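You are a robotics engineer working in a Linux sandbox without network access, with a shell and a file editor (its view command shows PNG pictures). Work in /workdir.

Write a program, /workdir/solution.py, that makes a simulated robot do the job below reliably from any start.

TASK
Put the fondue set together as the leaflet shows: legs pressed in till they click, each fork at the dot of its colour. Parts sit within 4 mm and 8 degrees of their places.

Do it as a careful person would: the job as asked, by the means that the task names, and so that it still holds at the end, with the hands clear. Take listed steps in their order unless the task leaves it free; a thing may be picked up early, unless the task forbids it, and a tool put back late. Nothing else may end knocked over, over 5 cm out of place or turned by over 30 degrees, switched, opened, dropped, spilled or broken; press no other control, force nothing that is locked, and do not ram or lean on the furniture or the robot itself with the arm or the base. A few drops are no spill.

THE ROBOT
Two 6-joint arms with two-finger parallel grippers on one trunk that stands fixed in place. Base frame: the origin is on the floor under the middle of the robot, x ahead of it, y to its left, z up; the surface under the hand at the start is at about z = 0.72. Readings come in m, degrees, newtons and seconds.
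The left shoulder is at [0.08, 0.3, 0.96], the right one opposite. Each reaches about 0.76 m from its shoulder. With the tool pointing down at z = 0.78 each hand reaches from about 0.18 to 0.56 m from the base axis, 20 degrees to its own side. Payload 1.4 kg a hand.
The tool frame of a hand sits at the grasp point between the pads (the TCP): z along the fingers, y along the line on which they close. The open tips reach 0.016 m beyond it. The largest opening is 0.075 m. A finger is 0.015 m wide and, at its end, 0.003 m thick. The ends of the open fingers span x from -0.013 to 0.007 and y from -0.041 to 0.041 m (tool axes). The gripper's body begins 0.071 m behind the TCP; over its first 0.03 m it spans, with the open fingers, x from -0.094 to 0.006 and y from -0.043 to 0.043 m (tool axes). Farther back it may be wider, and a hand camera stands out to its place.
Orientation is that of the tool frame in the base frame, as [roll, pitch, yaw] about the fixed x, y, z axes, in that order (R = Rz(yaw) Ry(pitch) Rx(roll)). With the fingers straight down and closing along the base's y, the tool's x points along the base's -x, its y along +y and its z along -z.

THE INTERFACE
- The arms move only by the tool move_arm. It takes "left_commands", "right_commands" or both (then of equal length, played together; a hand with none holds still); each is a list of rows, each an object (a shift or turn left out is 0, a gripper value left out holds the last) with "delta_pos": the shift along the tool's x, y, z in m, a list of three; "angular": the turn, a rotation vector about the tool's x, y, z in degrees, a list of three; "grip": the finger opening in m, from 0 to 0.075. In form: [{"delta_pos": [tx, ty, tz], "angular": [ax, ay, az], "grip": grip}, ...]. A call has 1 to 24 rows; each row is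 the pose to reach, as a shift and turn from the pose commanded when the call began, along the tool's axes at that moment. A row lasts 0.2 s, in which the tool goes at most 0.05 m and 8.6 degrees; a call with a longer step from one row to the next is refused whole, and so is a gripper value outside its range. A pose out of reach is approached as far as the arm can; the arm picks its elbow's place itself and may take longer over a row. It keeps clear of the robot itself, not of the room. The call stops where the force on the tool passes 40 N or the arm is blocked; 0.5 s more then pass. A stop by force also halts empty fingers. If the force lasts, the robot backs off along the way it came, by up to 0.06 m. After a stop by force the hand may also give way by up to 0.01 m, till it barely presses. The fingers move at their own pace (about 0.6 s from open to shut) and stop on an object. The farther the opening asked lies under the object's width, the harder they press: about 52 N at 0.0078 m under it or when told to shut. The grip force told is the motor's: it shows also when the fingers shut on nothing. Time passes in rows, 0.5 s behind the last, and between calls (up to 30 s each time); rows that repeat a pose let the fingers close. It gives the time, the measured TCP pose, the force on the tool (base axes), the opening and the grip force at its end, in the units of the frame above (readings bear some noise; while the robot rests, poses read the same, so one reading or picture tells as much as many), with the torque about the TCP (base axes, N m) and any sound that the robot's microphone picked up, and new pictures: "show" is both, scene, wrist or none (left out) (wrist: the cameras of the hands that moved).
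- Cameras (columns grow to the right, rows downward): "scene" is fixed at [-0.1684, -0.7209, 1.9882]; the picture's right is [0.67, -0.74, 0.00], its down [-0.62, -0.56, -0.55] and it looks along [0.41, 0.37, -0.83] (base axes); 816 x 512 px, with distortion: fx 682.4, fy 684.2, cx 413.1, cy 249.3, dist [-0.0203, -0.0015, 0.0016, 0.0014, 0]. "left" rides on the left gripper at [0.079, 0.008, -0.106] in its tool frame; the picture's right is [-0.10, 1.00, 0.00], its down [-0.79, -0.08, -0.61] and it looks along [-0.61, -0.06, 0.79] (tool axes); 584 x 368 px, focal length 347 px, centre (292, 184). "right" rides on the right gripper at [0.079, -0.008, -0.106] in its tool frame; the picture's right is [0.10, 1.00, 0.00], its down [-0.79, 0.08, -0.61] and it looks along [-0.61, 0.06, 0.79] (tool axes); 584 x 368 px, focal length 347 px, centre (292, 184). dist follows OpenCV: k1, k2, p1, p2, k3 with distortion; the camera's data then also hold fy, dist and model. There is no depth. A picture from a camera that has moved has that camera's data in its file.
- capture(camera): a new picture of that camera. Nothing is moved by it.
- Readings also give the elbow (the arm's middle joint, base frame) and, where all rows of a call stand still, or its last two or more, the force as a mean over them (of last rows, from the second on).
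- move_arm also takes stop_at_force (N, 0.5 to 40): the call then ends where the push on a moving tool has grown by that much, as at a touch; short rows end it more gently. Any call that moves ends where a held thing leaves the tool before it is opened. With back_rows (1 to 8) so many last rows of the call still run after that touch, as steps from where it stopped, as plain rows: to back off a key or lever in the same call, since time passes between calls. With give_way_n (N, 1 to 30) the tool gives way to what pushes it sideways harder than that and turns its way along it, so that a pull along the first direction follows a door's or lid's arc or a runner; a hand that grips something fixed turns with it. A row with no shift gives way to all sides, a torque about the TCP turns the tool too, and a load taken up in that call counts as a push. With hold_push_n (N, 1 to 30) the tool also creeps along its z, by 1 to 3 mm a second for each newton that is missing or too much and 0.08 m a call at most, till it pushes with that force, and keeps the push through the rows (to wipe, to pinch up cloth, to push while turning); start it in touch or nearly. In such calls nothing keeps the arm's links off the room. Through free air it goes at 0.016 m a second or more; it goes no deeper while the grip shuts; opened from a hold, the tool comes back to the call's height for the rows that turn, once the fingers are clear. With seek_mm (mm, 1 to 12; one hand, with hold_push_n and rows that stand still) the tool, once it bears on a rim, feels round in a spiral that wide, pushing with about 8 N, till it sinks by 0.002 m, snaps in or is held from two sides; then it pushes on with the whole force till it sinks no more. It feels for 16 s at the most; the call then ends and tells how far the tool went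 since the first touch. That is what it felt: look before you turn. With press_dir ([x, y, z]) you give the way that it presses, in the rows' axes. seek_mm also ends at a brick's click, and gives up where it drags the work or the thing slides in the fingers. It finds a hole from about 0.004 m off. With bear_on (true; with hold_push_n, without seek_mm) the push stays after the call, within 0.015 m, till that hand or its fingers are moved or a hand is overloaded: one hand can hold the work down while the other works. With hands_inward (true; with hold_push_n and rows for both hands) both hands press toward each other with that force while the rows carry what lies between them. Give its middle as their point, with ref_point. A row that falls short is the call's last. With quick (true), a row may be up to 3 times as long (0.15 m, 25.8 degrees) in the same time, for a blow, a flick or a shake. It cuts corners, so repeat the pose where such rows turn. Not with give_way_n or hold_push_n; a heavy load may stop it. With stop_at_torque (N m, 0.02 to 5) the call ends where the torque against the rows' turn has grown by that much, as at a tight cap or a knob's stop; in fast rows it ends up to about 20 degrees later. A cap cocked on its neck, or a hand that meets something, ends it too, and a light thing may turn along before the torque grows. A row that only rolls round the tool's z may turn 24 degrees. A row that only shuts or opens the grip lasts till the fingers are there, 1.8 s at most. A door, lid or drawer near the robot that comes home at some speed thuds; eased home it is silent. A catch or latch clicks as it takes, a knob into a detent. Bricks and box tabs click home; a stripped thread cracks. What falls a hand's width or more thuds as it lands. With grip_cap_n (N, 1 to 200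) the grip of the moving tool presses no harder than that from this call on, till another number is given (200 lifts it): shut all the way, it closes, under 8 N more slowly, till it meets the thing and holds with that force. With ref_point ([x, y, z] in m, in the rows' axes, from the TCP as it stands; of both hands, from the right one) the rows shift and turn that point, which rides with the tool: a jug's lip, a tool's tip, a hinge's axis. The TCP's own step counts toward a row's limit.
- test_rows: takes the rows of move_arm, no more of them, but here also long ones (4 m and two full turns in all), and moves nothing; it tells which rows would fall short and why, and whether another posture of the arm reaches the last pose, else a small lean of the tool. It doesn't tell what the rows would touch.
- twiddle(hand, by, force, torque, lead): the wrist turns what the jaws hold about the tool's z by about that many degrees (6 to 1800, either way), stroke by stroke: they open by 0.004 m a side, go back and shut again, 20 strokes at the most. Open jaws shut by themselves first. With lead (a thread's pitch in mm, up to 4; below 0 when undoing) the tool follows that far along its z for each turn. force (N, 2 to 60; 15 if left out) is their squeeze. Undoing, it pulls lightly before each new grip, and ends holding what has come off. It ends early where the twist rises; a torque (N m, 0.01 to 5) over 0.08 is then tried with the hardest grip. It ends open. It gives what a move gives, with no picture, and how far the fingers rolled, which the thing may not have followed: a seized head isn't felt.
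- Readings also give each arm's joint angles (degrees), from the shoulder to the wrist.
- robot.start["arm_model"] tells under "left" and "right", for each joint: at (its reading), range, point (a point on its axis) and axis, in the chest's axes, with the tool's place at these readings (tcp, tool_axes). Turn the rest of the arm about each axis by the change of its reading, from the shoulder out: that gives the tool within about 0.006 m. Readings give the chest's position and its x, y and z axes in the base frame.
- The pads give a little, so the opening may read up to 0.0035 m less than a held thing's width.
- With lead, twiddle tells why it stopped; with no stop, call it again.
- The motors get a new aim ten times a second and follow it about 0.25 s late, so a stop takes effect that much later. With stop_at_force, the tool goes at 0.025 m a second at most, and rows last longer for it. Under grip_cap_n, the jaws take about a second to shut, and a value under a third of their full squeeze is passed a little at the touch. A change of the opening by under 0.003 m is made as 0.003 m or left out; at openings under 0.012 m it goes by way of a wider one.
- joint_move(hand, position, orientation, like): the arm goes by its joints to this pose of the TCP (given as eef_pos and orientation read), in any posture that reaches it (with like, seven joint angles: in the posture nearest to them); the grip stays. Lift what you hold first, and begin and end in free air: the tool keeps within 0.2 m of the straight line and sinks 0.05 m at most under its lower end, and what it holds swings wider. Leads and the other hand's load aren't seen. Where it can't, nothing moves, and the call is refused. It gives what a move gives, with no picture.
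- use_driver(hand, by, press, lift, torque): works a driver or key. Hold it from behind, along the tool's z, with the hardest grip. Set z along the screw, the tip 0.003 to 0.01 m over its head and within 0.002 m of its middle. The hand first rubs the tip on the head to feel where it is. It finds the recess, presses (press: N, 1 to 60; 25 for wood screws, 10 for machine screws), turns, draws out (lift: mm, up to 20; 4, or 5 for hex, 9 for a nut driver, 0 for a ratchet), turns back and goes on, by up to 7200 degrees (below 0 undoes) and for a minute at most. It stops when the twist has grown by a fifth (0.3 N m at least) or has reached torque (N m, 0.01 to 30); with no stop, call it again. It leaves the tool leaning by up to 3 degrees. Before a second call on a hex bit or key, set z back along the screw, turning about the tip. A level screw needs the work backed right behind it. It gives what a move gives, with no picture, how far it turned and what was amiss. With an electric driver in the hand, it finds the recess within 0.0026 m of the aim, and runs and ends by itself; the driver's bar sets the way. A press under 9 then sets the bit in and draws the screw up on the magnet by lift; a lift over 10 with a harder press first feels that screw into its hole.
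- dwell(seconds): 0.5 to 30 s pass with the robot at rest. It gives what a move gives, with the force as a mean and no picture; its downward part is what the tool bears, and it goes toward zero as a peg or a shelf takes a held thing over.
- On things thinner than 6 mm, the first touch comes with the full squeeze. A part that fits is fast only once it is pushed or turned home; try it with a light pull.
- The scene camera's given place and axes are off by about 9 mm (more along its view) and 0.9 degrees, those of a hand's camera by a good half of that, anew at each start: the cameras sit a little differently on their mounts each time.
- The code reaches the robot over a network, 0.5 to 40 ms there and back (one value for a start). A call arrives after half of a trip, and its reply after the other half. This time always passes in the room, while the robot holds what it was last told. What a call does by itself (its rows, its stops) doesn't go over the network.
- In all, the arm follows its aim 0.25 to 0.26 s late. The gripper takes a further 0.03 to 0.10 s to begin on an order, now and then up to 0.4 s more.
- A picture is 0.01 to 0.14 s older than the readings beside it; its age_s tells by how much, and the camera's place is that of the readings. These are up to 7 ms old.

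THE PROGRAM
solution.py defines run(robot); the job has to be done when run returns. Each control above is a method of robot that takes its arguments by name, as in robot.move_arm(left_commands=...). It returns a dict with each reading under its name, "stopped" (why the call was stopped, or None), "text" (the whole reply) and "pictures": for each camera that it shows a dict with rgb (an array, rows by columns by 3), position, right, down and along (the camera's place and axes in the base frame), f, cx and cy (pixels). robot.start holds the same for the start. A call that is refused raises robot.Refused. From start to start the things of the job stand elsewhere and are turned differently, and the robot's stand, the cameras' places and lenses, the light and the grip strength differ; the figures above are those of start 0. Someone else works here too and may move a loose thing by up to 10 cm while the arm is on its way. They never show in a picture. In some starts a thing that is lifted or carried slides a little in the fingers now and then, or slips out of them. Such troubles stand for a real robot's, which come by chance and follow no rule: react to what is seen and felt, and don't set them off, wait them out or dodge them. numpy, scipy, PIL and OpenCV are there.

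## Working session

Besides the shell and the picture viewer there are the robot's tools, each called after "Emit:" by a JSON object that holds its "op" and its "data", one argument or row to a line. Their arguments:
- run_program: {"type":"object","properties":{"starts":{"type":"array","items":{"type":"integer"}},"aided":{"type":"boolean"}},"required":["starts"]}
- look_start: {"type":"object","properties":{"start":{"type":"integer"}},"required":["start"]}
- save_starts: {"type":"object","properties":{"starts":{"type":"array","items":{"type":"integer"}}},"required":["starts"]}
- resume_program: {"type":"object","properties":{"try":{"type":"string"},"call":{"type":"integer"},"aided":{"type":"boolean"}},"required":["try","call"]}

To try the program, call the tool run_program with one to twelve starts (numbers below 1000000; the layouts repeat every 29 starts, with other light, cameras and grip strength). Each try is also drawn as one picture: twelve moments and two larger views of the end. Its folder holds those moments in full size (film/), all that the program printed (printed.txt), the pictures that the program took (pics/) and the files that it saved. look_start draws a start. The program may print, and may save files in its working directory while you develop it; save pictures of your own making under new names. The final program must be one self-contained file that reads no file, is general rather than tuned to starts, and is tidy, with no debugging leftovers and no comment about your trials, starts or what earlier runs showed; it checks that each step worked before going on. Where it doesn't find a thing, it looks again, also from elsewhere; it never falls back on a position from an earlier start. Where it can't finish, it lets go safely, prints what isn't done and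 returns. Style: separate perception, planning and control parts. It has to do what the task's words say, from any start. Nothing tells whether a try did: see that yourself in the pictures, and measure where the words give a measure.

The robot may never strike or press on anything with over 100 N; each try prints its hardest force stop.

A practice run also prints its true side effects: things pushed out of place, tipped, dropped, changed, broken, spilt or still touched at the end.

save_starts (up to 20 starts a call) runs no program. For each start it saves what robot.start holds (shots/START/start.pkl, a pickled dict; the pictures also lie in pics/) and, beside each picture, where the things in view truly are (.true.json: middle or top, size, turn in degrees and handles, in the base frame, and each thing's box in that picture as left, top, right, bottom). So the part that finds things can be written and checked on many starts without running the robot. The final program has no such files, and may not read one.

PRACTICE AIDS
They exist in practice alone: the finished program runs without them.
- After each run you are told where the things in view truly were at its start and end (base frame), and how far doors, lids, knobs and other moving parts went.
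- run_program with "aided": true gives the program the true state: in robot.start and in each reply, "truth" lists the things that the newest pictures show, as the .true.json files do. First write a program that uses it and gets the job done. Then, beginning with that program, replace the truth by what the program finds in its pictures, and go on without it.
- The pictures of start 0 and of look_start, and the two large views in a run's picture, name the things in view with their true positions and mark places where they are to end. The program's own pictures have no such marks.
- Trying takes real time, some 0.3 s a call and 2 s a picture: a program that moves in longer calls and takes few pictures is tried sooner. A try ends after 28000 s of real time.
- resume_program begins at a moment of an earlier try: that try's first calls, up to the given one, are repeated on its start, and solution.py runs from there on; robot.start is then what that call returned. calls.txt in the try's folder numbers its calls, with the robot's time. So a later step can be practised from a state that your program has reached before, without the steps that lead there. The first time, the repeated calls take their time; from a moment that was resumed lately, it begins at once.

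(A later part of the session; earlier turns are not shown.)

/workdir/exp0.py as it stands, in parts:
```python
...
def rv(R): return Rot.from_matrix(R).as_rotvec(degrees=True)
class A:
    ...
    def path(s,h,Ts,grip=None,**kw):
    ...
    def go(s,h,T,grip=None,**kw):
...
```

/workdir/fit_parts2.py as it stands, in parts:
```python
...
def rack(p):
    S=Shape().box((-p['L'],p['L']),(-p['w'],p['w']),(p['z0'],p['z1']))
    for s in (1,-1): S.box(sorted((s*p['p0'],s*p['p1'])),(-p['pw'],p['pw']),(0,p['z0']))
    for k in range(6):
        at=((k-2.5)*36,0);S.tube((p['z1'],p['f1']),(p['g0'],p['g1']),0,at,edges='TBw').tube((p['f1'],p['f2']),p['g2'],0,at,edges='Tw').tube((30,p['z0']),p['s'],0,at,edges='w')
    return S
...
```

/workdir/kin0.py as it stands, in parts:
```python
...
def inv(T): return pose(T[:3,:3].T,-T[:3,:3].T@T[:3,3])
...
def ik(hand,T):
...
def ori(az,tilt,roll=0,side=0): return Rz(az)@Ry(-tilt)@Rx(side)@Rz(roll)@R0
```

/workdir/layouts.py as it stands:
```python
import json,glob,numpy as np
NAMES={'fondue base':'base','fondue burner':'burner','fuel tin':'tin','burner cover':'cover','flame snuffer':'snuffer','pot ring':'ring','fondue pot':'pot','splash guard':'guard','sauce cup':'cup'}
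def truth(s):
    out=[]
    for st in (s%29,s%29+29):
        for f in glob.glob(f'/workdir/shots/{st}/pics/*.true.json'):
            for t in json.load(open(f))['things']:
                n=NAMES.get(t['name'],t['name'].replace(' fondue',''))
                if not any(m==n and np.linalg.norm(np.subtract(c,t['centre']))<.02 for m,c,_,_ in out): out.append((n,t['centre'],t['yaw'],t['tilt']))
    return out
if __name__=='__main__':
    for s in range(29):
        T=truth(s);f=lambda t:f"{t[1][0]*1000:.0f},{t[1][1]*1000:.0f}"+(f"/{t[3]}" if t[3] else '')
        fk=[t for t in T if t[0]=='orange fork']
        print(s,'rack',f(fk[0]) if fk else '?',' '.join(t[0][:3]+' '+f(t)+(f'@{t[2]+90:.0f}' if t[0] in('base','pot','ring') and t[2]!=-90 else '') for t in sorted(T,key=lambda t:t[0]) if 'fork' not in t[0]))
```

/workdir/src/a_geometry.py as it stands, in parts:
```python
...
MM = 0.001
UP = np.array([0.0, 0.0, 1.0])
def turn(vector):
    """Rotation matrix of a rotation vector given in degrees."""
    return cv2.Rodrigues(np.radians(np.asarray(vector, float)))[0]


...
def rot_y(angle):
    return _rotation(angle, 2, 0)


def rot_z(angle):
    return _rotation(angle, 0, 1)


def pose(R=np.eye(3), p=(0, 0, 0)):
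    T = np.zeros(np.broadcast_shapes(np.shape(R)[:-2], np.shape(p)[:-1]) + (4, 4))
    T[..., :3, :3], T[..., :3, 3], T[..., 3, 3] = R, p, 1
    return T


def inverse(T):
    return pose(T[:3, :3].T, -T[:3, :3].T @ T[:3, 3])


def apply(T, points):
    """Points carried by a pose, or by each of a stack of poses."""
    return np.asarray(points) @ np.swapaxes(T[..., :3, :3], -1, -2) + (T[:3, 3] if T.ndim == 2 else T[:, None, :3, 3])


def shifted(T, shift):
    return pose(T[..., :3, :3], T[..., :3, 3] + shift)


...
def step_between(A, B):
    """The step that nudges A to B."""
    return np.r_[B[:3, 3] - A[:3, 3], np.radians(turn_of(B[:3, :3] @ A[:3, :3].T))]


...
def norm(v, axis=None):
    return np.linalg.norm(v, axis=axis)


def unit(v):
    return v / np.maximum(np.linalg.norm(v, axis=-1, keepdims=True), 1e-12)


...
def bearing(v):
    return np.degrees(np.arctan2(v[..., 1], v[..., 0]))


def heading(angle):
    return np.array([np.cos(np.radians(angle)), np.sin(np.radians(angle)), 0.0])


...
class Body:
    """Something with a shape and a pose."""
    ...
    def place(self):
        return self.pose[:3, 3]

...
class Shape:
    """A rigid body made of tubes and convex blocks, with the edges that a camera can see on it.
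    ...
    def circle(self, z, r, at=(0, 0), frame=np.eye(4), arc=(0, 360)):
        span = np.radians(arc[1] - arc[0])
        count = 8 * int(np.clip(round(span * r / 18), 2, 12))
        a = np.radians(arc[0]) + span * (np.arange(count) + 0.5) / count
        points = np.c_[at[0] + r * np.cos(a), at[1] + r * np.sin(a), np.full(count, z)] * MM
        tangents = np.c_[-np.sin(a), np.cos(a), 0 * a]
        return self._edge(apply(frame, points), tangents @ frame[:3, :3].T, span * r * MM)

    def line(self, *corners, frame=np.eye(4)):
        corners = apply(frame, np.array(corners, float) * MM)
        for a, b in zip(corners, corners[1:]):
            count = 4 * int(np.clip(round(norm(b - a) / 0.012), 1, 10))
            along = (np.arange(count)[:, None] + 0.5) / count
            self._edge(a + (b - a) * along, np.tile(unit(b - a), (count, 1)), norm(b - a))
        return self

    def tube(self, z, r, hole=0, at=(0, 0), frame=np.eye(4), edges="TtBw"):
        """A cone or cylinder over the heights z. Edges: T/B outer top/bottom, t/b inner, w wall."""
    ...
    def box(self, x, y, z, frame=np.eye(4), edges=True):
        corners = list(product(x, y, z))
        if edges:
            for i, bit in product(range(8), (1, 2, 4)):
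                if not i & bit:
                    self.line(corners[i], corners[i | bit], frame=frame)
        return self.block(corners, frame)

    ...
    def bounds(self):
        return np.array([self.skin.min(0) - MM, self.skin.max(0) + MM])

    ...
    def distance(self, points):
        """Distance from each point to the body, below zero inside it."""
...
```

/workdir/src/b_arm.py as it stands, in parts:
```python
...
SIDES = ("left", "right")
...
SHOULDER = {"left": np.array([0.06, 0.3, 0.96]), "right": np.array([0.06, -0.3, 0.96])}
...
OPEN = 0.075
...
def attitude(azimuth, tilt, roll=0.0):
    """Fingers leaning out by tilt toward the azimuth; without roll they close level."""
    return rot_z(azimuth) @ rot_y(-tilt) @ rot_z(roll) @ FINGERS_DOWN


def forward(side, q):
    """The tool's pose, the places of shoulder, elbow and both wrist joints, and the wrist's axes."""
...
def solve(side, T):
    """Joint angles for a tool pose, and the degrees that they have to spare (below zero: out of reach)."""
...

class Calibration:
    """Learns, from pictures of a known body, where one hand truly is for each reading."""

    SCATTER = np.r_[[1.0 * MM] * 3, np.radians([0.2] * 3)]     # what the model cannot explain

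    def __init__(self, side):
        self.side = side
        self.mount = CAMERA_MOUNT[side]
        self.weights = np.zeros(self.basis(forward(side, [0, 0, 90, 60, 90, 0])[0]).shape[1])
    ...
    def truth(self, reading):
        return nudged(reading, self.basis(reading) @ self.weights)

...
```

View /workdir/v/a.png

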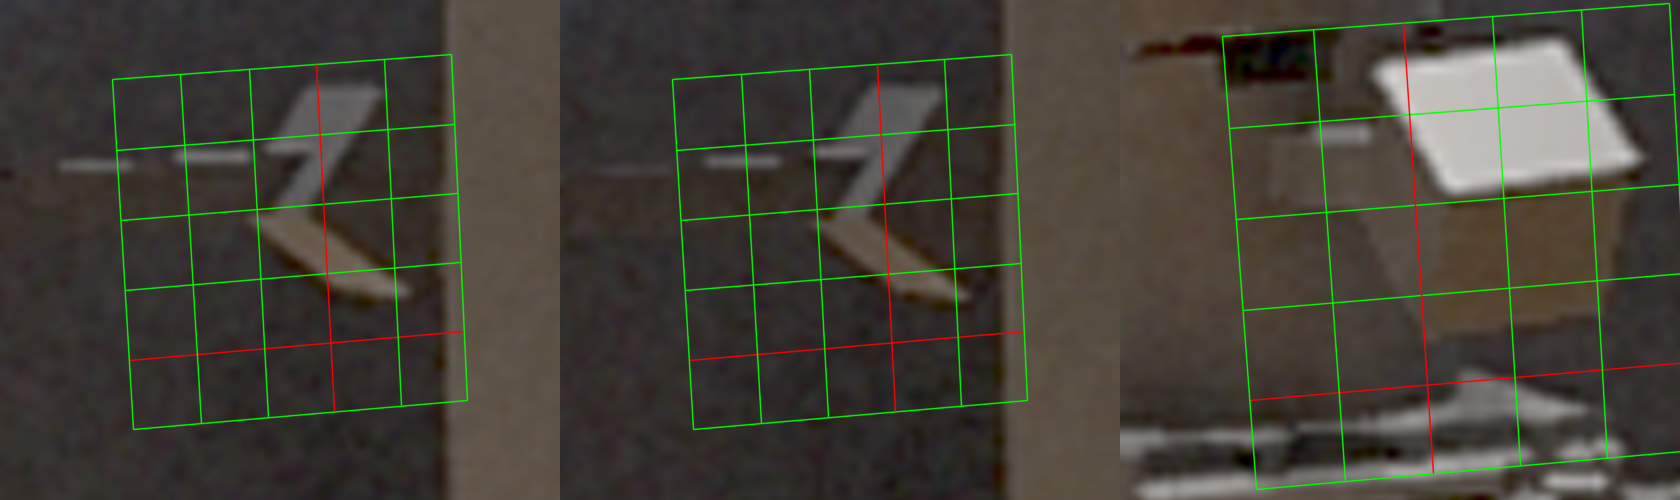

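```bash
cd /workdir; python3 - <<'E'
s=open('src/b_arm.py').read()
a=s.index('class Calibration')
s=s[:a]+'''FINGER_PROFILE = np.array([(5.5, 15.6), (-5, 15.6), (-18, 2), (-35, -18), (-52, -31), (-75, -42), (-96, -46),
                           (-96, -66), (9, -66), (7, -13)], float)       # x and z in the tool's frame, mm


def _finger_points():
    """Points on one finger whose pad lies at y = 0."""
    rim = [np.linspace(a, b, 1 + int(norm(b - a) / (4 if max(a[1], b[1]) > 0 else 8)), endpoint=False)
           for a, b in zip(FINGER_PROFILE, np.roll(FINGER_PROFILE, -1, 0))]
    face = [(x, z) for x in range(-1, -90, -8) for z in (9, 2, -6, -14, -24, -34, -46)
            if cv2.pointPolygonTest(FINGER_PROFILE.astype(np.float32), (x, z), True) > 3]
    x, z = np.vstack([*rim, face]).T
    thickness = np.interp(z, (-66, -54, -13, 15.6), (25, 22, 6.5, 2.6))
    return np.vstack([np.c_[x, 0 * x, z], np.c_[x, thickness, z]]) * MM


def _hand_balls():
    """Centres and radii of the balls that cover a hand without its fingers."""
    slide = [(x, y, -70, 15) for x in np.linspace(-84, -3, 6) for y in np.linspace(-32, 32, 5)]
    motor = [(-45, 0, z, 32) for z in range(-95, -200, -20)]
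    stick = [(x, 0, -122, 10) for x in range(-10, 80, 10)]
    return np.array([*slide, *motor, *stick, (86, 0, -117, 18)]) * MM


FINGER_POINTS, HAND_BALLS = _finger_points(), _hand_balls()


def hand_balls(gap):
    """Rows of x, y, z and radius that cover a hand with this opening, in the tool's frame."""
    finger = np.c_[FINGER_POINTS + (0, gap / 2, 0), np.zeros(len(FINGER_POINTS))]
    return np.vstack([finger, finger * (1, -1, 1, 1), HAND_BALLS])


def arm_balls(side, q):
    """For each row of joint angles, the balls that cover the arm from the elbow to the wrist's motor."""
    _, (_, elbow, knuckle, wrist), axes = forward(side, q)
    centres = [elbow + (knuckle - elbow) * share for share in np.linspace(0, 1, 7)]
    centres += [(knuckle + wrist) / 2, wrist + axes[..., 0] * 0.05, wrist + axes[..., 0] * 0.075]
    centres = np.stack(centres, -2)
    return np.concatenate([centres, np.full(centres.shape[:-1] + (1,), 0.038)], -1)


TRUNK = Body(Shape().box((-100, 178), (-435, 435), (765, 832), edges=False)
             .tube((830, 2000), 35, at=(-40, 0), edges="")
             .tube((830, 1010), 62, at=(60, 300), edges="")
             .tube((830, 1010), 62, at=(60, -300), edges=""), np.eye(4), "trunk")


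'''+s[a:]
open('src/b_arm.py','w').write(s)
E
cat > src/c_models.py <<'E'
from b_arm import *

# =============================================================================
# The fondue set: the shapes of its parts, how they may be gripped, where they belong
# =============================================================================

TABLE, MAT = 0.720, 0.729                 # heights of the table and of the mat that the parts come on
BOARD, RAIL, RACK = 17.6, 140.0, 121.5    # mm: tops of the base's board, of its rail and of the fork rack
CENTRE = (-17.5, 0.0)                     # mm in the base's frame, whose x points at the rail
SOCKETS = [tuple(CENTRE + 68.2 * heading(a)[:2]) for a in (0, 120, 240)]
CUP_RINGS = [(x, y) for y in (-113.4, 113.4) for x in (-19.5, -104.9)]
PITCH = [36.1 * (k - 2.5) for k in range(6)]
HOLES, DOTS = [(123.7, y) for y in PITCH], [(112.3, y) for y in PITCH]
LEG_SHOULDER, FORK_TIP, FORK_TOP = 84.7, -114.5, 83.0
HANDLE_BEARING = 155.0                    # the pot's handle in the leaflet's view from above


def base_shape():
    shape, x, y = Shape(), 142.6, 147.5
    for s, z in product((1, -1), (0, BOARD)):
        shape.line((s * x, 20 - y, z), (s * x, y - 20, z)).line((20 - x, s * y, z), (x - 20, s * y, z))
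    shape.box((-x, x), (-y, y), (0, BOARD), edges=False)
    shape.tube((BOARD, BOARD + 5.3), 30.8, 27.5, CENTRE, edges="TtBb")
    for at in CUP_RINGS:
        shape.tube((BOARD, BOARD + 4.2), 26.8, 23.65, at, edges="TtBb")
    for at in SOCKETS:
        shape.tube((BOARD, BOARD + 15.2), 10.6, 6.5, at)
    shape.box((106.5, 134.7), (-125.6, 125.6), (128.5, RAIL))
    for side in ((111.8, 123.3), (-123.3, -111.8)):
        shape.box((111.8, 130.1), side, (BOARD, 128.5))
    for hole, dot in zip(HOLES, DOTS):
        shape.circle(RAIL, 4, hole).circle(RAIL + 0.3, 5, dot)
    return shape


def rack_shape():
    shape = Shape().box((-125.2, 125.2), (-13.2, 13.2), (109.5, RACK))
    for side in ((111, 122.6), (-122.6, -111)):
        shape.box(side, (-9.2, 9.2), (0, 109.5))
    return shape


def ring_shape():
    shape = Shape().tube((0, 12.3), 51.6, 45.2, edges="TtBbw")
    for angle in (0, 120, 240):
        frame = pose(rot_z(angle))
        shape.tube((0, 8.5), 8.7, 4.2, (68, 0), frame).box((50.6, 60.5), (-4.8, 4.8), (0, 8.5), frame, edges=False)
        for y in (4.8, -4.8):
            shape.line((52, y, 8.5), (59, y, 8.5), frame=frame)
    return shape


def pot_shape():
    handle = pose(rot_y(90), (0.066, 0, 0.0565))
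    return (Shape().tube((17, 76.3), 66.3, 63.6, edges="Ttbw").tube((6, 17), (55, 66.3), edges="")
            .tube((0, 6), 44, edges="").tube((0, 19.3), 5, frame=handle, edges="w")
            .tube((19.3, 82), (7.7, 9.9), frame=handle, edges="TBw"))


def guard_shape():
    return (Shape().tube((0, 3.8), 61, 55, edges="").tube((3.8, 6.4), 68.5, 55, edges="TB")
            .tube((6.4, 9), (68.5, 39.5), (55, 37), edges="").tube((7, 23.1), 39.5, 37.1, edges="Ttbw"))


BASE, RACK_SHAPE = base_shape(), rack_shape()
HOLDER = Shape().tube((0, 19), 11.9, 6.75)
MAT_SHAPE = Shape().box((-150, 225), (-22, 950), (-9, 0), edges=False)       # in the rack's frame


@dataclass
class Grip:
    """A way to hold a part: the tool's pose in the part's frame, and the width between the pads."""
    tool: np.ndarray
    width: float
    cost: float


def pinch(point, azimuth, tilt, level, short=0.0):
    """The tool's pose when the fingers' lowest corner is level with a point (mm) of the part.

    The upright line through that point crosses the middle of the pads so many mm higher up, or
    lies beyond their middle by short.
    """
    R = attitude(0, tilt)
    u, _, v = R @ np.insert(FINGER_PROFILE, 1, 0, axis=1).T
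    share = (v.min() + level - v) / (np.roll(v, -1) - v + 1e-9)
    crossings = (u + share * (np.roll(u, -1) - u))[(share >= 0) & (share < 1)]
    middle = max(crossings.mean(), crossings.max() - 12)
    return pose(rot_z(azimuth) @ R, (np.array(point) - rot_z(azimuth) @ (middle + short, 0, v.min())) * MM)


def grips_across(width, heights, level, tilts, lean_cost, shorts=(0,)):
    """Grips across a round part; heights maps each height of the fingertips to its cost."""
    return [Grip(pinch((0, 0, z), 0, tilt, level(z), short), width * MM,
                 cost + lean_cost * ((tilt - 10) / 30) ** 2 + 0.25 * short)
            for z, cost in heights.items() for tilt in tilts for short in shorts if not short or tilt >= 40]


def grips_on_wall(radius, width, z, level, angles, tilts, lean_cost):
    """Grips with one finger inside a round wall and one outside."""
    return [Grip(pinch(radius * heading(angle) + UP * z, angle + way, tilt, level), width * MM,
                 lean_cost * ((tilt - 10) / 30) ** 2)
            for angle in angles for way in (90, -90) for tilt in tilts]


@dataclass
class Kind:
    """A kind of part."""
    name: str
    shape: Shape
    grips: list
    turns: np.ndarray     # the turns about its axis that leave it looking the same
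    depth: float          # how far it goes down into its place
    play: float           # how far off it may be and still go in


ROUND = np.arange(0, 360, 10.0)
TILTS = (-30, -20, -10, 0, 10, 20, 30, 40, 45, 50, 55, 60)
LEANS = (-10, 5, 20, 35, 45)
KINDS = {kind.name: kind for kind in (
    Kind("burner", Shape().tube((0, 30), 25.9, 22.3).tube((0, 5), 22.3, edges="T"),
         grips_across(51.8, {10: 0, 17: 0.4}, lambda z: 8, TILTS, 0.5, (0, 8, 15)), ROUND, 5.3 * MM, 1.6 * MM),
    Kind("tin", Shape().tube((0, 35.2), 21.35, edges="TBw").circle(35.4, 18.9),
         grips_across(42.7, {26.5: 0, 23: 0.8}, lambda z: 5, TILTS, 0.8), ROUND, 25 * MM, 1.0 * MM),
    Kind("cover", Shape().tube((0, 24.7), 29.5, 26.5, edges="TBw").tube((23.7, 26.7), 28.5, 11.55, edges="Ttb"),
         grips_across(59, {6: 0, 13: 0.4}, lambda z: 8, TILTS, 0.8, (0, 8)), ROUND, 18 * MM, 1.0 * MM),
    Kind("snuffer", Shape().tube((0, 4.5), 10, edges="").tube((4.5, 7.3), 19.6, edges="TBw")
         .tube((7.3, 26), 7.3, edges="TBw"),
         grips_across(14.6, {11: 0, 15: 0.5}, lambda z: 7, TILTS, 0.5), ROUND, 4.5 * MM, 1.5 * MM),
    Kind("leg", Shape().tube((0, LEG_SHOULDER), 5.7, edges="TBw").tube((LEG_SHOULDER, 96.3), 2.95, edges="Tw"),
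         grips_across(11.4, {45: 0, 57: 0.1, 68: 0.4}, lambda z: 10, TILTS, 0.3), ROUND, 15.2 * MM, 0.8 * MM),
    Kind("cup", Shape().tube((0, 34.4), (20.5, 26.8), (17.4, 24)).tube((0, 4.6), 17.9, edges="T"),
         grips_across(53, {19: 0, 24: 0.5}, lambda z: 34 - z, TILTS, 0.3, (0, 7, 14)), ROUND, 4.2 * MM, 3 * MM),
    Kind("fork", Shape().tube((0, FORK_TOP - 1.5), (6.6, 6.9), edges="TBw").circle(65.2, 6.9)
         .tube((FORK_TIP + 20, 0), 1.5, edges="w").tube((FORK_TIP, FORK_TIP + 20), 2.5, edges=""),
         grips_across(13.6, {18: 0.1, 33: 0, 48: 0.2}, lambda z: 10, (20, 30, 40, 50, 55, 60, 65, 70), 0.1),
         ROUND, -FORK_TIP * MM, 1.2 * MM),
    Kind("ring", ring_shape(), grips_on_wall(48.4, 6.4, 2.5, 9.8, (35, 48, 60, 72, 85), LEANS, 0.6),
         np.array([0, 120, 240.0]), 11.6 * MM, 1.2 * MM),
    Kind("pot", pot_shape(), grips_on_wall(65, 2.7, 53, 23, range(40, 321, 20), LEANS, 0.6),
         np.array([0.0]), 6 * MM, 1.2 * MM),
    Kind("guard", guard_shape(), grips_on_wall(38.3, 2.4, 12, 11, (0,), LEANS, 0.6), ROUND, 3.8 * MM, 1.5 * MM))}


class Part(Body):
    """One part of the set."""

    def __init__(self, kind, T):
        super().__init__(kind.shape, T, kind.name)
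        self.kind = kind
        self.colour = None        # of a fork's cap
        self.seated = False       # whether it is in its place
        self.stuck = 0.0          # how far it has to be drawn along its axis to come free


def on_base(base, at, z, angle=0.0):
    """The pose of something that stands at this point (mm) of the base."""
    return base.pose @ pose(rot_z(angle), np.r_[at, z] * MM)
E
cat > src/f_planning.py <<'E'
from c_models import *

# =============================================================================
# Planning: grips, paths and viewpoints that are in reach and touch nothing
# =============================================================================

SLACK = 2.5               # degrees that every joint keeps from its ends
FAR = 0.03                # clearances beyond this count as equal


class Room:
    """What an arm has to keep clear of."""

    def __init__(self, bodies, floor=TABLE):
        self.bodies, self.floor = [*bodies, TRUNK], floor
        self.backs = [inverse(body.pose) for body in self.bodies]
        corners = np.array([apply(body.pose, list(product(*body.shape.bounds.T))) for body in self.bodies])
        self.low, self.high = corners.min(1) - FAR, corners.max(1) + FAR

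    def gaps(self, balls):
        """How far each ball (x, y, z, radius) is from everything."""
        points, radii = balls[..., :3].reshape(-1, 3), balls[..., 3].ravel()
        gaps = np.minimum(points[:, 2] - radii - self.floor, FAR)
        low, high = points - radii[:, None], points + radii[:, None]
        for k in np.flatnonzero(((self.low < high.max(0)) & (self.high > low.min(0))).all(1)):
            near = np.flatnonzero(((self.low[k] < high) & (self.high[k] > low)).all(1))
            if len(near):
                found = self.bodies[k].shape.distance(apply(self.backs[k], points[near])) - radii[near]
                gaps[near] = np.minimum(gaps[near], found - (0.012 if self.bodies[k] is TRUNK else 0))
        return gaps.reshape(balls.shape[:-1])

    def clearance(self, side, tools, gap, load=None):
        """The least gap of hand, arm and load (points in the tool's frame) at each pose of the tool."""
        local = hand_balls(gap)
        if load is not None:
            local = np.vstack([local, np.c_[load, np.zeros(len(load))]])
        hand = np.concatenate([apply(tools, local[:, :3]), np.tile(local[:, 3:], (len(tools), 1, 1))], -1)
        return self.gaps(np.concatenate([hand, arm_balls(side, solve(side, tools)[0])], 1)).min(1)


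def posture_cost(q, slack):
    """How much a posture is disliked: near the joints' ends or the full stretch, or with a twisted wrist."""
    return 1.5 * np.exp(-slack / 7) + 0.3 * ((q[..., 4] - 90) / 40) ** 2 + 0.3 * (q[..., 5] / 80) ** 2


def crowding(clearance, wanted):
    return 2 * max(0.0, 1 - clearance / wanted) ** 2


@dataclass
class Stop:
    """A hand at a part, taking it or leaving it."""
    cost: float
    tool: np.ndarray      # the tool's pose with the part at rest
    gap: float            # the opening with which the fingers pass the part
    away: np.ndarray      # the shift of the empty hand to where it is clear of the part
    lift: np.ndarray      # the shift of the full hand to where the part is free


class Station:
    """Finds how one hand can best work at a part that rests at a pose, for each of its grips."""

    def __init__(self, arm, kind, rest, bodies, stuck=0.0, opening=(0.02, 0.011)):
        self.arm, self.kind, self.rest, self.stuck, self.opening = arm, kind, rest, stuck, opening
        self.room, self.crowded = Room(bodies), Room([*bodies, Body(kind.shape, rest)])
        self.tools = (rest @ pose(rot_z(kind.turns))) @ np.array([grip.tool for grip in kind.grips])[:, None]
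        centre = pose(attitude(bearing(rest[:3, 3] - SHOULDER[arm.side]), 30), rest[:3, 3])
        error = step_between(centre, arm.reading_for(centre))
        read = pose(turn(np.degrees(error[3:])) @ self.tools[..., :3, :3], self.tools[..., :3, 3] + error[:3])
        q, slack = solve(arm.side, read)
        self.costs = np.where(slack > SLACK - 2, posture_cost(q, np.maximum(slack, 0)), np.inf)
        self.bounds = self.costs.min(1)
        self.found = {}

    def best(self, index):
        """The cheapest Stop with this grip, or None."""
        if index not in self.found:
            best = None
            for k in np.argsort(self.costs[index]):
                if self.costs[index, k] >= (best.cost if best else np.inf):
                    break
                stop = self.check(self.kind.grips[index], self.tools[index, k], self.costs[index, k])
                if stop and (not best or stop.cost < best.cost):
                    best = stop
            self.found[index] = best
        return self.found[index]

    def check(self, grip, tool, cost):
        side = self.arm.side
        gaps = [min(grip.width + extra, OPEN) for extra in self.opening]
        if self.room.clearance(side, tool[None], gaps[-1])[0] < MM or not self.arm.reaches(tool):
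            return None
        inward = -heading(bearing(tool[:3, 3] - SHOULDER[side]))
        load = apply(inverse(grip.tool), self.kind.shape.skin)
        if self.stuck:
            lifts = [self.rest[:3, 2] * (self.stuck + 0.008)]
        else:
            lifts = [UP * 0.025, UP * 0.025 + inward * 0.015, UP * 0.018 + inward * 0.035]
        lift, lift_cost = self.way_out(tool, lifts, lambda tools: min(
            self.room.clearance(side, tools, grip.width).min(), 3 * self.room.clearance(side, tools[-1:], 0, load)[0]))
        if lift is None:
            return None
        top = apply(self.rest, self.kind.shape.skin)[:, 2].max() - tool[2, 3] + 0.028
        ways = [unit(way) for way in (UP * 0.4 - tool[:3, 2], UP, -tool[:3, 2], UP + inward)]
        aways = [way * min(top / max(way[2], 0.1), 0.055 if way[2] < 0.95 else top) for way in ways]
        best = None
        for n, gap in enumerate(gaps):
            away, away_cost = self.way_out(tool, aways, lambda tools: min(
                self.room.clearance(side, tools, gap).min(), 3 * self.crowded.clearance(side, tools, gap).min()))
            if away is not None and (not best or cost + lift_cost + away_cost + 0.3 * n < best.cost):
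                best = Stop(cost + lift_cost + away_cost + 0.3 * n, tool, gap, away, lift)
                if away_cost < 0.3:
                    break
        return best

    def way_out(self, tool, shifts, clearance_of):
        """The best of these shifts of the tool, and its cost."""
        best = None, np.inf
        for n, shift in enumerate(shifts):
            if 0.15 * n < best[1] and self.arm.reaches(shifted(tool, shift)):
                clearance = clearance_of(shifted(tool, np.linspace(0, 1, 3 + int(norm(shift) / 0.02))[:, None] * shift))
                if clearance > MM and 0.15 * n + crowding(clearance, 0.006) < best[1]:
                    best = shift, 0.15 * n + crowding(clearance, 0.006)
        return best


@dataclass
class Transfer:
    """One hand takes a part and sets it down elsewhere."""
    cost: float
    side: str
    grip: Grip
    take: Stop
    leave: Stop
    rest: np.ndarray      # where the part is to come to rest


def best_transfer(sources, targets, limit=np.inf):
    """The cheapest Transfer under the limit between Stations, which are given for each hand."""
    options = sorted((source.kind.grips[k].cost + source.bounds[k] + target.bounds[k], n, k)
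                     for n, (source, target) in enumerate(zip(sources, targets))
                     for k in range(len(source.bounds)))
    best = None
    for bound, n, k in options:
        if bound >= (best.cost if best else limit):
            break
        take = sources[n].best(k)
        leave = take and targets[n].best(k)
        if leave:
            grip = sources[n].kind.grips[k]
            cost = grip.cost + take.cost + leave.cost
            if cost < (best.cost if best else limit):
                best = Transfer(cost, sources[n].arm.side, grip, take, leave, targets[n].rest)
    return best


def best_stop(stations):
    """The cheapest Stop at any of these Stations with its Grip and hand, or None."""
    transfer = best_transfer(stations, stations)
    return transfer
E
cat > devworld.py <<'E'
import sys;sys.path.insert(0,'/workdir/src')
from f_planning import *
from layouts import truth
np.set_printoptions(precision=3,suppress=True,linewidth=170)
class FakeArm:
    def __init__(s,side): s.side=side
    def reading_for(s,T): return T
    def reaches(s,T): return solve(s.side,T)[1]>SLACK
def world(s):
    T=truth(s);parts=[]
    o=[t for t in T if t[0]=='orange fork'][0][1];rack=Body(RACK_SHAPE,pose(p=(o[0]+.09,o[1]-.003,MAT)),'rack');mat=Body(MAT_SHAPE,rack.pose,'mat')
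    for n,c,yaw,tilt in T:
        if n=='base': base=Body(BASE,pose(rot_z(yaw+90),(c[0],c[1],MAT)),'base')
        elif 'fork' not in n:
            k=KINDS[n];R=rot_z(yaw-90 if n=='pot' else yaw+90)
            if tilt: R=rot_y(tilt if c[0]>.4 else -tilt)@R
            m=k.shape.bounds.mean(0) if n!='ring' else [0,0,.006]
            parts.append(Part(k,pose(R,np.array(c)-R@m)))
    holders=[Body(HOLDER,rack.pose@pose(p=(.186,.804+.05*k,0)),'holder') for k in range(3)]
    for h in holders: p=Part(KINDS['leg'],h.pose);p.stuck=.019;parts.append(p)
    for x in PITCH: p=Part(KINDS['fork'],rack.pose@pose(p=(x*MM,0,RACK*MM)));p.stuck=-FORK_TIP*MM;parts.append(p)
    return base,[rack,mat,*holders],parts
E
cat > t2.py <<'E'
from devworld import *
import time
arms=[FakeArm(s) for s in SIDES]
for s in range(int(sys.argv[1]),int(sys.argv[2])):
    base,fixed,parts=world(s);out=[];t=time.time()
    for p in parts:
        if p.name in('leg','fork'): continue
        res=[]
        for dx in (0,.02,.04,.06,.08,.1,.12):
            b=base.at(shifted(base.pose,(-dx,0,0)))
            st=[Station(a,p.kind,p.pose,[b,*fixed,*[q for q in parts if q is not p]],p.stuck) for a in arms]
            tr=best_stop(st)
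            if tr: res.append(f'{dx*1000:.0f}:{tr.side[0]}{tr.cost:.1f}')
            if tr and tr.cost<6 or p.place[0]<base.place[0]+.1: break
        if not(tr and dx==0 and tr.cost<4): out.append(f'{p.name}({p.place[0]*1000:.0f},{p.place[1]*1000:.0f}) {" ".join(res) or "NONE"}')
    print(s,f'{time.time()-t:.0f}s',' | '.join(out),flush=True)
E
(python3 t2.py 0 15 > o1.txt &  python3 t2.py 15 29 > o2.txt; wait); cat o1.txt o2.txt
```

```text
0 4s tin(205,-213) NONE | cup(201,43) NONE
1 4s tin(192,-345) NONE
2 3s burner(621,-116) 0:r5.9
3 3s snuffer(250,-205) NONE
4 2s 
5 2s 
6 2s tin(196,-243) NONE
7 3s pot(244,252) NONE
8 4s 
9 4s tin(209,-199) NONE
10 2s 
11 3s tin(192,-222) NONE
12 4s snuffer(194,-225) NONE | cup(204,141) NONE
13 3s tin(206,-217) NONE
14 3s 
15 4s 
16 3s 
17 2s 
18 3s 
19 3s burner(714,-87) 20:r5.3
20 3s 
21 3s snuffer(245,-163) 0:r6.8
22 2s 
23 2s cup(779,167) NONE
24 2s cup(738,13) NONE
25 2s burner(694,-40) 0:r4.7
26 3s 
27 3s snuffer(194,-372) NONE
28 2s cup(674,-87) 60:r2.1
```

```bash
cd /workdir; cat > t3.py <<'E'
from devworld import *
arms=[FakeArm(s) for s in SIDES]
def desc(T,side): 
    q,sl=solve(side,T);z=T[:3,2];return f'az {bearing(-T[:3,0]-0*z) if z[2]<-.9 else bearing(z):.0f} tilt {np.degrees(np.arccos(-z[2])):.0f} q {q.round(0)} slack {sl:.1f}'
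for s,nm,x in ((10,'burner',.646),(2,'burner',.62),(3,'burner',.62),(6,'burner',.58),(22,'cup',.57),(16,'cup',.63),(14,'burner',.685),(3,'cover',.68),(17,'cup',.667)):
    base,fixed,parts=world(s);p=min((p for p in parts if p.name==nm),key=lambda p:abs(p.place[0]-x))
    tr=best_stop([Station(a,p.kind,p.pose,[base,*fixed,*[q for q in parts if q is not p]],p.stuck) for a in arms])
    print(s,nm,apply(inverse(base.pose),p.place),tr.side,desc(tr.take.tool,tr.side),'cam',apply(inverse(base.pose)@tr.take.tool,[.086,0,-.117]))
for x,y in ((.205,-.213),(.192,-.345),(.25,-.2)):
  for tilt in (-40,-30,-20,-10,0):
    T=pose(attitude(0,tilt),(x,y,.755));q,sl=solve('right',T);print(x,y,tilt,q.round(0),sl.round(1),Room([]).clearance('right',T[None],.06))
E
python3 t3.py
```

```text
10 burner [ 0.211  0.074 -0.009] right az 56 tilt 45 q [ 19.  76.  43.  22.  65. -28.] slack 18.2 cam [ 0.127 -0.05   0.045]
2 burner [ 0.191 -0.013 -0.003] right az 76 tilt 50 q [  8.  80.  33.  43.  44. -41.] slack 8.6 cam [ 0.136 -0.151  0.039]
3 burner [ 0.188 -0.09  -0.002] right az 47 tilt 28 q [  6.  74.  39.  45.  72. -21.] slack 14.1 cam [ 0.086 -0.17   0.094]
6 burner [ 0.193 -0.129 -0.004] right az 13 tilt 18 q [14. 68. 51. 44. 87.  1.] slack 28.2 cam [ 0.08  -0.161  0.109]
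22 cup [ 0.192  0.019 -0.004] left az -74 tilt 49 q [ 26.  75.  46.  21.  56. -17.] slack 22.2 cam [0.135 0.15  0.044]
16 cup [ 0.195 -0.061 -0.004] right az 59 tilt 42 q [  0.  72.  47.  37.  55. -35.] slack 22.8 cam [ 0.109 -0.17   0.061]
14 burner [ 0.25   0.037 -0.009] right az 27 tilt 45 q [19. 77. 42. 16. 84. -6.] slack 17.2 cam [ 0.116 -0.031  0.045]
3 cover [ 0.247  0.067 -0.009] right az 21 tilt 45 q [23. 81. 35. 19. 91.  1.] slack 10.1 cam [0.107 0.013 0.04 ]
17 cup [ 0.232  0.059 -0.009] right az 37 tilt 45 q [ 20.  76.  43.  17.  78. -12.] slack 18.7 cam [ 0.115 -0.029  0.047]
0.205 -0.213 -40 [ 17.  49. 115.  54.  79.  13.] 33.5 [0.009]
0.205 -0.213 -30 [ 18.  40. 124.  45.  81.  16.] 43.4 [0.01]
0.205 -0.213 -20 [ 20.  31. 133.  35.  83.  19.] 42.2 [0.01]
0.205 -0.213 -10 [ 22.  23. 142.  25.  86.  22.] 33.3 [0.01]
0.205 -0.213 0 [ 25.  14. 150.  15.  90.  25.] 24.6 [0.003]
0.192 -0.345 -40 [ -9.  47. 121.  51.  96.  -7.] 36.5 [-0.001]
0.192 -0.345 -30 [-10.  38. 130.  42.  95.  -9.] 45.3 [-0.001]
0.192 -0.345 -20 [-11.  29. 139.  32.  94. -10.] 36.4 [-0.002]
0.192 -0.345 -10 [-12.  19. 148.  23.  92. -12.] 27.4 [-0.011]
0.192 -0.345 0 [-14.  10. 157.  13.  90. -14.] 18.5 [-0.028]
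0.25 -0.2 -40 [ 17.  55. 101.  63.  79.  13.] 25.1 [0.009]
0.25 -0.2 -30 [ 18.  46. 111.  52.  81.  16.] 35.9 [0.019]
0.25 -0.2 -20 [ 19.  37. 120.  41.  84.  18.] 46.6 [0.019]
0.25 -0.2 -10 [ 21.  29. 130.  31.  86.  21.] 45.2 [0.019]
0.25 -0.2 0 [ 23.  21. 139.  20.  90.  23.] 35.8 [0.01]
```

```bash
cd /workdir; python3 - <<'E'
s=open('src/b_arm.py').read()
s=s.replace('''    return np.array([*slide, *motor, *stick, (86, 0, -117, 18)]) * MM''','''    camera = [(*(np.array([79.2, 0, -106]) + rot_y(-38) @ corner), 5)
              for corner in product((-7.5, 0, 7.5), (-16, -5, 5, 16), (-18, -4))]
    return np.array([*slide, *motor, *stick, *camera]) * MM''')
open('src/b_arm.py','w').write(s)
s=open('src/c_models.py').read()
s=s.replace('''HOLDER = Shape''','''BASE_BULK = base_shape().box((111.8, 130.1), (-112, 112), (BOARD, 128.5), edges=False)   # no reaching under the rail
HOLDER = Shape''')
s=s.replace("TILTS = (-30, -20, -10, 0, 10, 20, 30, 40, 45, 50, 55, 60)","TILTS = (-30, -20, -10, 0, 10, 20, 30, 40, 45, 50, 54, 57, 60)")
s=s.replace("0.3, (0, 7, 14))","0.3, (0, 8, 15, 21))")
open('src/c_models.py','w').write(s)
s=open('src/f_planning.py').read()
s=s.replace('''lifts = [UP * 0.025, UP * 0.025 + inward * 0.015, UP * 0.018 + inward * 0.035]''','''lifts = [UP * 0.025 + inward * back for back in (0, 0.015, -0.02, 0.035)]''')
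s=s.replace('''            self.room.clearance(side, tools, grip.width).min(), 3 * self.room.clearance(side, tools[-1:], 0, load)[0]))''','''            self.room.clearance(side, tools, grip.width).min(), 2 * self.room.gaps(with_radius(apply(tools[-1], load))).min()))''')
s=s.replace("np.c_[load, np.zeros(len(load))]","with_radius(load)")
s=s.replace('''class Room:''','''def with_radius(points):
    return np.c_[points, np.zeros(len(points))]


class Room:''')
s=s.replace("found - (0.012 if self.bodies[k] is TRUNK else 0)","found")
open('src/f_planning.py','w').write(s)
s=open('devworld.py').read()
s=s.replace("base=Body(BASE,","base=Body(BASE_BULK,")
open('devworld.py','w').write(s)
E
sed -i 's/for dx in (0,.02,.04,.06,.08,.1,.12)/for dx in (0,.025,.045,.07,.1,.13)/; s/tr.cost<6 or/tr.cost<4 or/' t2.py
(python3 t2.py 0 15 > o1.txt &  python3 t2.py 15 29 > o2.txt; wait); cat o1.txt o2.txt
```

```text
0 6s tin(205,-213) NONE | cup(201,43) NONE
1 4s tin(192,-345) NONE
2 3s burner(621,-116) 25:r3.0
3 3s cover(682,-43) 25:r2.8
4 2s 
5 3s 
6 3s tin(196,-243) NONE
7 4s 
8 3s burner(614,-160) 0:r6.8 25:r1.3
9 2s 
10 3s burner(646,-36) 0:r6.9 25:l1.8
11 3s tin(192,-222) NONE
12 5s cup(204,141) NONE
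13 2s 
14 2s 
15 3s 
16 2s 
17 2s 
18 3s 
19 3s burner(714,-87) 45:r2.5
20 2s 
21 2s 
22 2s 
23 3s cup(779,167) 0:l7.6 25:l7.6 45:l7.6 70:l7.6 100:l7.6 130:l7.6
24 3s cup(738,13) 70:l9.0 100:l8.7 130:l8.7
25 2s burner(694,-40) 0:l7.2 25:r2.1
26 3s burner(652,-81) 0:r5.3 25:r2.0
27 3s 
28 2s cup(674,-87) 70:r6.2 100:r1.6
```

```bash
cd /workdir; cat > solution.py <<'E'
import sys;sys.path.insert(0,'/workdir')
from exp0 import *
def run(robot):
    a=A(robot);log=[];rng=np.random.default_rng(1)
    h='right';a.go('left',pose(ori(30,20),[.3,.45,1.05]))
    while len(log)<420:
        R=ori(rng.uniform(-70,70),rng.uniform(-45,40));y=rng.uniform(-.5,.1);z=rng.choice([rng.uniform(.74,.79),rng.uniform(.79,1.0)])
        T0=pose(R,[.36,y,z]);T1=pose(R,[.12,y,z])
        if ik(h,T0) is None or ik(h,pose(R,[.2,y,z])) is None: continue
        Ts=[pose(R,[.36,y,1.0]) if ik(h,pose(R,[.36,y,1.0])) is not None else T0]+[pose(R,[x,y,z]) for x in np.linspace(.36,.14,23)]
        rows=[]
        for T in Ts:
            D=inv(a.cmd[h])@T;rows.append(dict(delta_pos=D[:3,3].tolist(),angular=rv(D[:3,:3]).tolist()))
        try: t=robot.test_rows(right_commands=rows)['text']
        except robot.Refused as e: t='REF '+str(e)
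        log.append((Ts,t))
    pickle.dump(log,open('log.pkl','wb'))
    for l in log[:4]: print(l[1][:400])
E
```

```text
(no output)
```

Emit:
{"op": "run_program", "data": {
  "starts": [0]
}}

```text
start 0: the program ran to its end; ended at 15 s after 421 calls; force stops 0; side effects: none; picture: runs/008_start0/film.png
truly, at the start (base frame, m): fondue base middle [0.385, -0.11, 0.799], turned -90.0 degrees; fondue burner middle [0.51, -0.31, 0.744], turned -90.0 degrees; fuel tin middle [0.197, -0.213, 0.745], turned -84.0 degrees; burner cover middle [0.42, -0.31, 0.742], turned -90.0 degrees; flame snuffer middle [0.33, -0.31, 0.742], turned -90.0 degrees; pot ring middle [0.292, -0.425, 0.736], turned -90.0 degrees; fondue pot middle [0.35, 0.298, 0.767], turned 92.0 degrees; splash guard middle [0.47, -0.43, 0.741], turned -90.0 degrees; sauce cup middle [0.262, 0.135, 0.746], turned 100.0 degrees; sauce cup middle [0.195, 0.043, 0.744], turned 1.0 degrees; sauce cup middle [0.415, 0.185, 0.746], turned -96.0 degrees; red fondue fork middle [0.363, -0.537, 0.835], turned -90.0 degrees; orange fondue fork middle [0.255, -0.537, 0.835], turned -90.0 degrees; yellow fondue fork middle [0.435, -0.537, 0.835], turned -90.0 degrees; green fondue fork middle [0.291, -0.537, 0.835], turned -90.0 degrees; blue fondue fork middle [0.399, -0.537, 0.835], turned -90.0 degrees
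truly, at the end (base frame, m): fondue base middle [0.385, -0.11, 0.799], turned -90.0 degrees; fondue burner middle [0.51, -0.31, 0.744], turned -90.0 degrees; fuel tin middle [0.197, -0.213, 0.745], turned -84.0 degrees; burner cover middle [0.42, -0.31, 0.742], turned -90.0 degrees; flame snuffer middle [0.33, -0.31, 0.742], turned -90.0 degrees; pot ring middle [0.292, -0.425, 0.736], turned -90.0 degrees; fondue pot middle [0.35, 0.298, 0.767], turned 92.0 degrees; splash guard middle [0.47, -0.43, 0.741], turned -90.0 degrees; sauce cup middle [0.262, 0.135, 0.746], turned 100.0 degrees; sauce cup middle [0.195, 0.043, 0.744], turned 1.0 degrees; sauce cup middle [0.415, 0.185, 0.746], turned -96.0 degrees; red fondue fork middle [0.363, -0.537, 0.835], turned -90.0 degrees; orange fondue fork middle [0.255, -0.537, 0.835], turned -90.0 degrees; yellow fondue fork middle [0.435, -0.537, 0.835], turned -90.0 degrees; green fondue fork middle [0.291, -0.537, 0.835], turned -90.0 degrees; blue fondue fork middle [0.399, -0.537, 0.835], turned -90.0 degrees
right hand would fall short: row 21, 22, 23, 24 (row 21: the arm would meet the robot's body; short by 0.004 m and 0.0 degrees; no clear posture reaches the last pose from here)
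right hand would fall short: row 18, 19, 20, 21, 22, 23, 24 (row 18: the arm would meet the robot's body; short by 0.007 m and 0.0 degrees; no clear posture reaches the last pose from here)
right hand would fall short: row 21, 22, 23, 24 (row 21: the arm would meet the robot's body; short by 0.003 m and 0.0 degrees; no clear posture reaches the last pose from here)
every row is in reach
```

```bash
cd /workdir; cat > t3.py <<'E'
from devworld import *
import pickle,collections
L=pickle.load(open('runs/008_start0/log.pkl','rb'))
rows=[];why=collections.Counter()
for Ts,t in L:
    m=re.search(r'\(row (\d+): (.*?); short by ([\d.]+) m',t)
    if not m: why[t[:30]]+=1;continue
    k=int(m[1])-1;why[m[2]]+=1
    if 'body' in m[2] and k>=2:
        T=shifted(Ts[k],(float(m[3]),0,0));H=hand_balls(.075);B=np.vstack([np.c_[apply(T,H[:,:3]),H[:,3]],arm_balls('right',solve('right',T)[0])])
        g=TRUNK.shape.distance(B[:,:3])-B[:,3];i=g.argmin()
        part='finger' if i<2*len(FINGER_POINTS) else 'arm' if i>=len(H) else 'cam' if H[i,0]>0 else 'body'
        rows.append((part,g[i]*1000,B[i,:3]*1000,T[:3,3]*1000,bearing(-T[:3,0]),solve('right',T)[0]))
print(why,len(FINGER_POINTS),len(HAND_BALLS))
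for p in ('finger','body','cam','arm'):
    r=[x for x in rows if x[0]==p]
    if r: print(p,len(r),np.percentile([x[1] for x in r],[0,10,25,50,75,90,100]).round(0))
for x in sorted(rows,key=lambda x:-x[1])[:60:3]: print(x[0],round(x[1]),x[2].round(0),x[3].round(0),round(x[4]),x[5].round(0))
print('low')
for x in sorted([x for x in rows if x[3][2]<790],key=lambda x:-x[1])[::6]: print(x[0],round(x[1]),x[2].round(0),x[3].round(0),round(x[4]),x[5].round(0))
E
python3 t3.py
```

```text
Counter({"the arm would meet the robot's body": 334, 'every row is in reach': 69, 'joint 4 at its end (1 is at the shoulder)': 12, 'joint 6 at its end (1 is at the shoulder)': 5}) 178 69
finger 231 [-20. -18. -15. -11.  -4.   6.  28.]
body 1 [-12. -12. -12. -12. -12. -12. -12.]
cam 102 [-27. -17. -12.  -6.   3.  12.  21.]
finger 28 [ 163. -405.  860.] [ 194. -426.  876.] 62 [-24. -16. 144.  52.  96. -86.]
finger 25 [ 170. -121.  857.] [181. -85. 873.] -17 [ 42.  12. 122.  55.  75.  58.]
finger 23 [ 167. -409.  855.] [ 199. -429.  871.] 59 [ -49.  -10.  138.   59.   70. -109.]
finger 21 [ 171. -279.  853.] [ 199. -254.  869.] -41 [ -9.  14. 131.  64.  73.  28.]
cam 19 [ 168. -434.  856.] [ 275. -392.  783.] 19 [-25.   7. 148.  13.  78. -42.]
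cam 18 [162. -37. 855.] [277. -62. 784.] -20 [ 50.  24. 124.  26. 107.  69.]
cam 17 [ 170. -320.  854.] [ 271. -407.  820.] -48 [-20. -14. 161.   0. 106.  23.]
cam 15 [ 169. -295.  852.] [ 279. -302.  770.] -12 [ -1.   9. 150.   8.  93.  11.]
finger 13 [ 117. -251.  911.] [ 184. -214.  862.] -25 [ 58. -29. 155.  50. 125.  81.]
cam 12 [ 168. -148.  849.] [ 259. -166.  748.] -21 [ 27.  23. 138.  17.  92.  48.]
finger 11 [ 174. -275.  843.] [ 199. -302.  859.] 45 [ 15.  -4. 141.  54.  96. -29.]
finger 10 [ 173. -199.  842.] [ 203. -222.  858.] 53 [ 37.   9. 130.  57.  95. -15.]
finger 8 [ 123. -330.  952.] [ 173. -373.  883.] 67 [-23. -30. 148.  62.  83. -90.]
finger 7 [ 185. -186.  812.] [ 241. -156.  747.] -51 [ 29.  20. 144.  15.  92.  80.]
finger 6 [ 128. -295.  921.] [ 159. -238.  879.] -55 [-18.  12. 142.  64.  65.  29.]
cam 6 [ 178. -230.  843.] [ 297. -190.  787.] 25 [ 25.   5. 152.  -3.  90.  -1.]
finger 5 [ 127. -306.  959.] [ 162. -357.  901.] 46 [  5. -13. 141.  67. 103. -39.]
finger 5 [ 173. -373.  837.] [ 205. -394.  853.] 57 [-37. -15. 146.  50.  71. -95.]
finger 4 [182. -27. 832.] [203.  14. 825.] -11 [ 74.  23. 115.  39. 123.  84.]
finger 3 [ 125. -309.  971.] [ 181. -280.  906.] -53 [ -4. -28. 142.  65.  91.  49.]
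low
cam 19 [ 168. -434.  856.] [ 275. -392.  783.] 19 [-25.   7. 148.  13.  78. -42.]
cam 12 [ 172. -292.  849.] [ 267. -282.  751.] -4 [  4.  19. 144.  13.  91.   8.]
cam 7 [173.  38. 844.] [267.   2. 751.] -30 [ 52.  38. 109.  32.  97.  82.]
cam 2 [185.   3. 835.] [308.  -4. 774.] 4 [ 53.  32. 114.  18. 108.  46.]
cam 0 [183. -77. 834.] [302. -88. 767.] -13 [ 44.  25. 128.  16. 107.  55.]
cam -4 [ 179. -306.  833.] [ 261. -387.  760.] -53 [-22.  10. 153.   2.  99.  29.]
finger -5 [ 171. -430.  810.] [ 212. -477.  765.] 66 [ -37.   14.  148.   18.   93. -103.]
finger -6 [ 172. -167.  813.] [ 230. -141.  747.] -57 [ 33.  19. 146.  15.  91.  90.]
finger -7 [ 171. -315.  820.] [ 209. -354.  786.] 31 [-14.  -4. 157.  21.  84. -45.]
cam -8 [ 155. -436.  833.] [ 241. -375.  755.] 35 [-36.   8. 161.   0.  61. -69.]
finger -9 [ 169. -167.  821.] [ 220. -189.  777.] 60 [ 40.  16. 140.  27.  91. -20.]
cam -10 [ 173. -409.  824.] [ 319. -408.  784.] -6 [-27.   7. 155. -15.  78. -17.]
finger -10 [ 167. -212.  822.] [ 225. -200.  771.] -67 [ 21.   6. 153.  20.  93.  88.]
finger -11 [166. -79. 821.] [209. -43. 778.] -56 [ 42.  23. 136.  19.  73.  98.]
finger -11 [ 167. -310.  817.] [ 211. -274.  775.] -37 [  4.  -1. 159.  17.  95.  41.]
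cam -11 [ 172. -181.  821.] [ 243. -302.  766.] -66 [ 12.   3. 160.  10. 118.  77.]
cam -12 [ 169. -377.  825.] [ 271. -313.  759.] 40 [ -7.   8. 157.   1.  75. -45.]
finger -13 [ 165. -209.  818.] [ 224. -228.  759.] 63 [ 30.  13. 150.  16.  89. -32.]
cam -13 [ 113. -291.  873.] [ 224. -254.  777.] 11 [ 15.  -0. 157.  12.  91.   5.]
finger -13 [165. -68. 817.] [194. -21. 773.] -28 [ 53.  28. 123.  30.  84.  81.]
finger -13 [ 164. -417.  819.] [ 172. -479.  761.] -7 [-53.  14. 147.  15.  86. -46.]
finger -14 [ 164. -237.  782.] [ 192. -270.  775.] 34 [ 21.  20. 143.  34.  94. -12.]
finger -14 [ 164. -369.  807.] [ 210. -411.  741.] 51 [-16.  22. 151.  12. 100. -66.]
finger -15 [163. -47. 781.] [188. -84. 767.] 30 [ 52.  38. 112.  46.  84.  20.]
finger -15 [ 163. -239.  806.] [ 235. -253.  751.] -69 [ 27.  12. 156.  16. 117.  97.]
finger -15 [ 163. -237.  782.] [ 193. -269.  768.] 47 [ 31.  44. 124.  51. 101. -13.]
finger -15 [163. -28. 815.] [178.  31. 756.] -12 [ 61.  39. 109.  34.  85.  73.]
finger -16 [ 162. -350.  804.] [ 232. -347.  745.] 65 [-21.  11. 158.   9.  70. -86.]
finger -16 [ 161. -219.  781.] [ 195. -245.  779.] 46 [ 34.  40. 123.  53.  97. -10.]
finger -17 [ 161. -181.  782.] [ 165. -132.  753.] -3 [ 42.  25. 139.  24.  81.  44.]
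finger -17 [ 161. -151.  783.] [ 174. -109.  768.] -16 [ 37.  31. 131.  34.  71.  50.]
finger -18 [ 160. -126.  783.] [ 176. -166.  778.] 15 [ 36.  30. 128.  44.  82.  20.]
finger -18 [ 160. -166.  784.] [ 162. -122.  769.] 0 [ 42.  28. 131.  35.  77.  40.]
finger -19 [ 158. -308.  784.] [ 172. -259.  758.] -31 [ -8.  46. 130.  46.  74.  17.]
finger -19 [ 159. -398.  785.] [ 157. -435.  777.] -9 [-38.  25. 135.  38. 100. -27.]
cam -21 [ 156. -189.  816.] [248. -73. 784.] 58 [ 48.   9. 156. -22.  84.  -8.]
```

```bash
cd /workdir; cat > t3.py <<'E'
from devworld import *
import pickle
L=pickle.load(open('runs/008_start0/log.pkl','rb'))
Bs=[]
for Ts,t in L:
    m=re.search(r'\(row (\d+): (.*?); short by ([\d.]+) m',t)
    if m and 'body' in m[2] and int(m[1])>2:
        T=shifted(Ts[int(m[1])-1],(float(m[3]),0,0));H=hand_balls(.075);Bs.append(np.vstack([np.c_[apply(T,H[:,:3]),H[:,3]],arm_balls('right',solve('right',T)[0])]))
Bs=np.array(Bs)
for x,z0,z1,r,zz in ((170,783,858,62,1010),(168,783,858,70,1010),(166,783,860,72,1010),(172,783,860,72,1010)):
    S=Shape().box((-100,x),(-440,440),(z0,z1),edges=False).tube((830,zz),r,at=(60,-300),edges='').tube((830,2000),35,at=(-40,0),edges='')
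    g=(S.distance(Bs[...,:3].reshape(-1,3)).reshape(Bs.shape[:2])-Bs[...,3]);i=g.argmin(1);g=g.min(1)*1000
    for nm,k in (('finger',i<356),('cam',i>=356)): print(x,z0,z1,r,nm,np.percentile(g[k],[0,10,25,50,75,90,97,100]).round(0))
E
python3 t3.py
```

```text
170 783 858 62 finger [-14.  -8.  -7.  -6.  -4.  -2.   3.  12.]
170 783 858 62 cam [-22. -17. -13.  -6.  -3.  -1.   4.   8.]
168 783 858 70 finger [-19.  -7.  -6.  -4.  -3.  -2.  -1.   4.]
168 783 858 70 cam [-30. -19. -13.  -7.  -2.  -1.   0.   2.]
166 783 860 72 finger [-21.  -6.  -4.  -3.  -2.  -1.  -0.   2.]
166 783 860 72 cam [-32. -17. -12.  -6.  -2.   1.   2.   4.]
172 783 860 72 finger [-21. -11.  -9.  -8.  -7.  -5.  -3.   2.]
172 783 860 72 cam [-32. -23. -16.  -9.  -6.  -4.  -3.  -2.]
```

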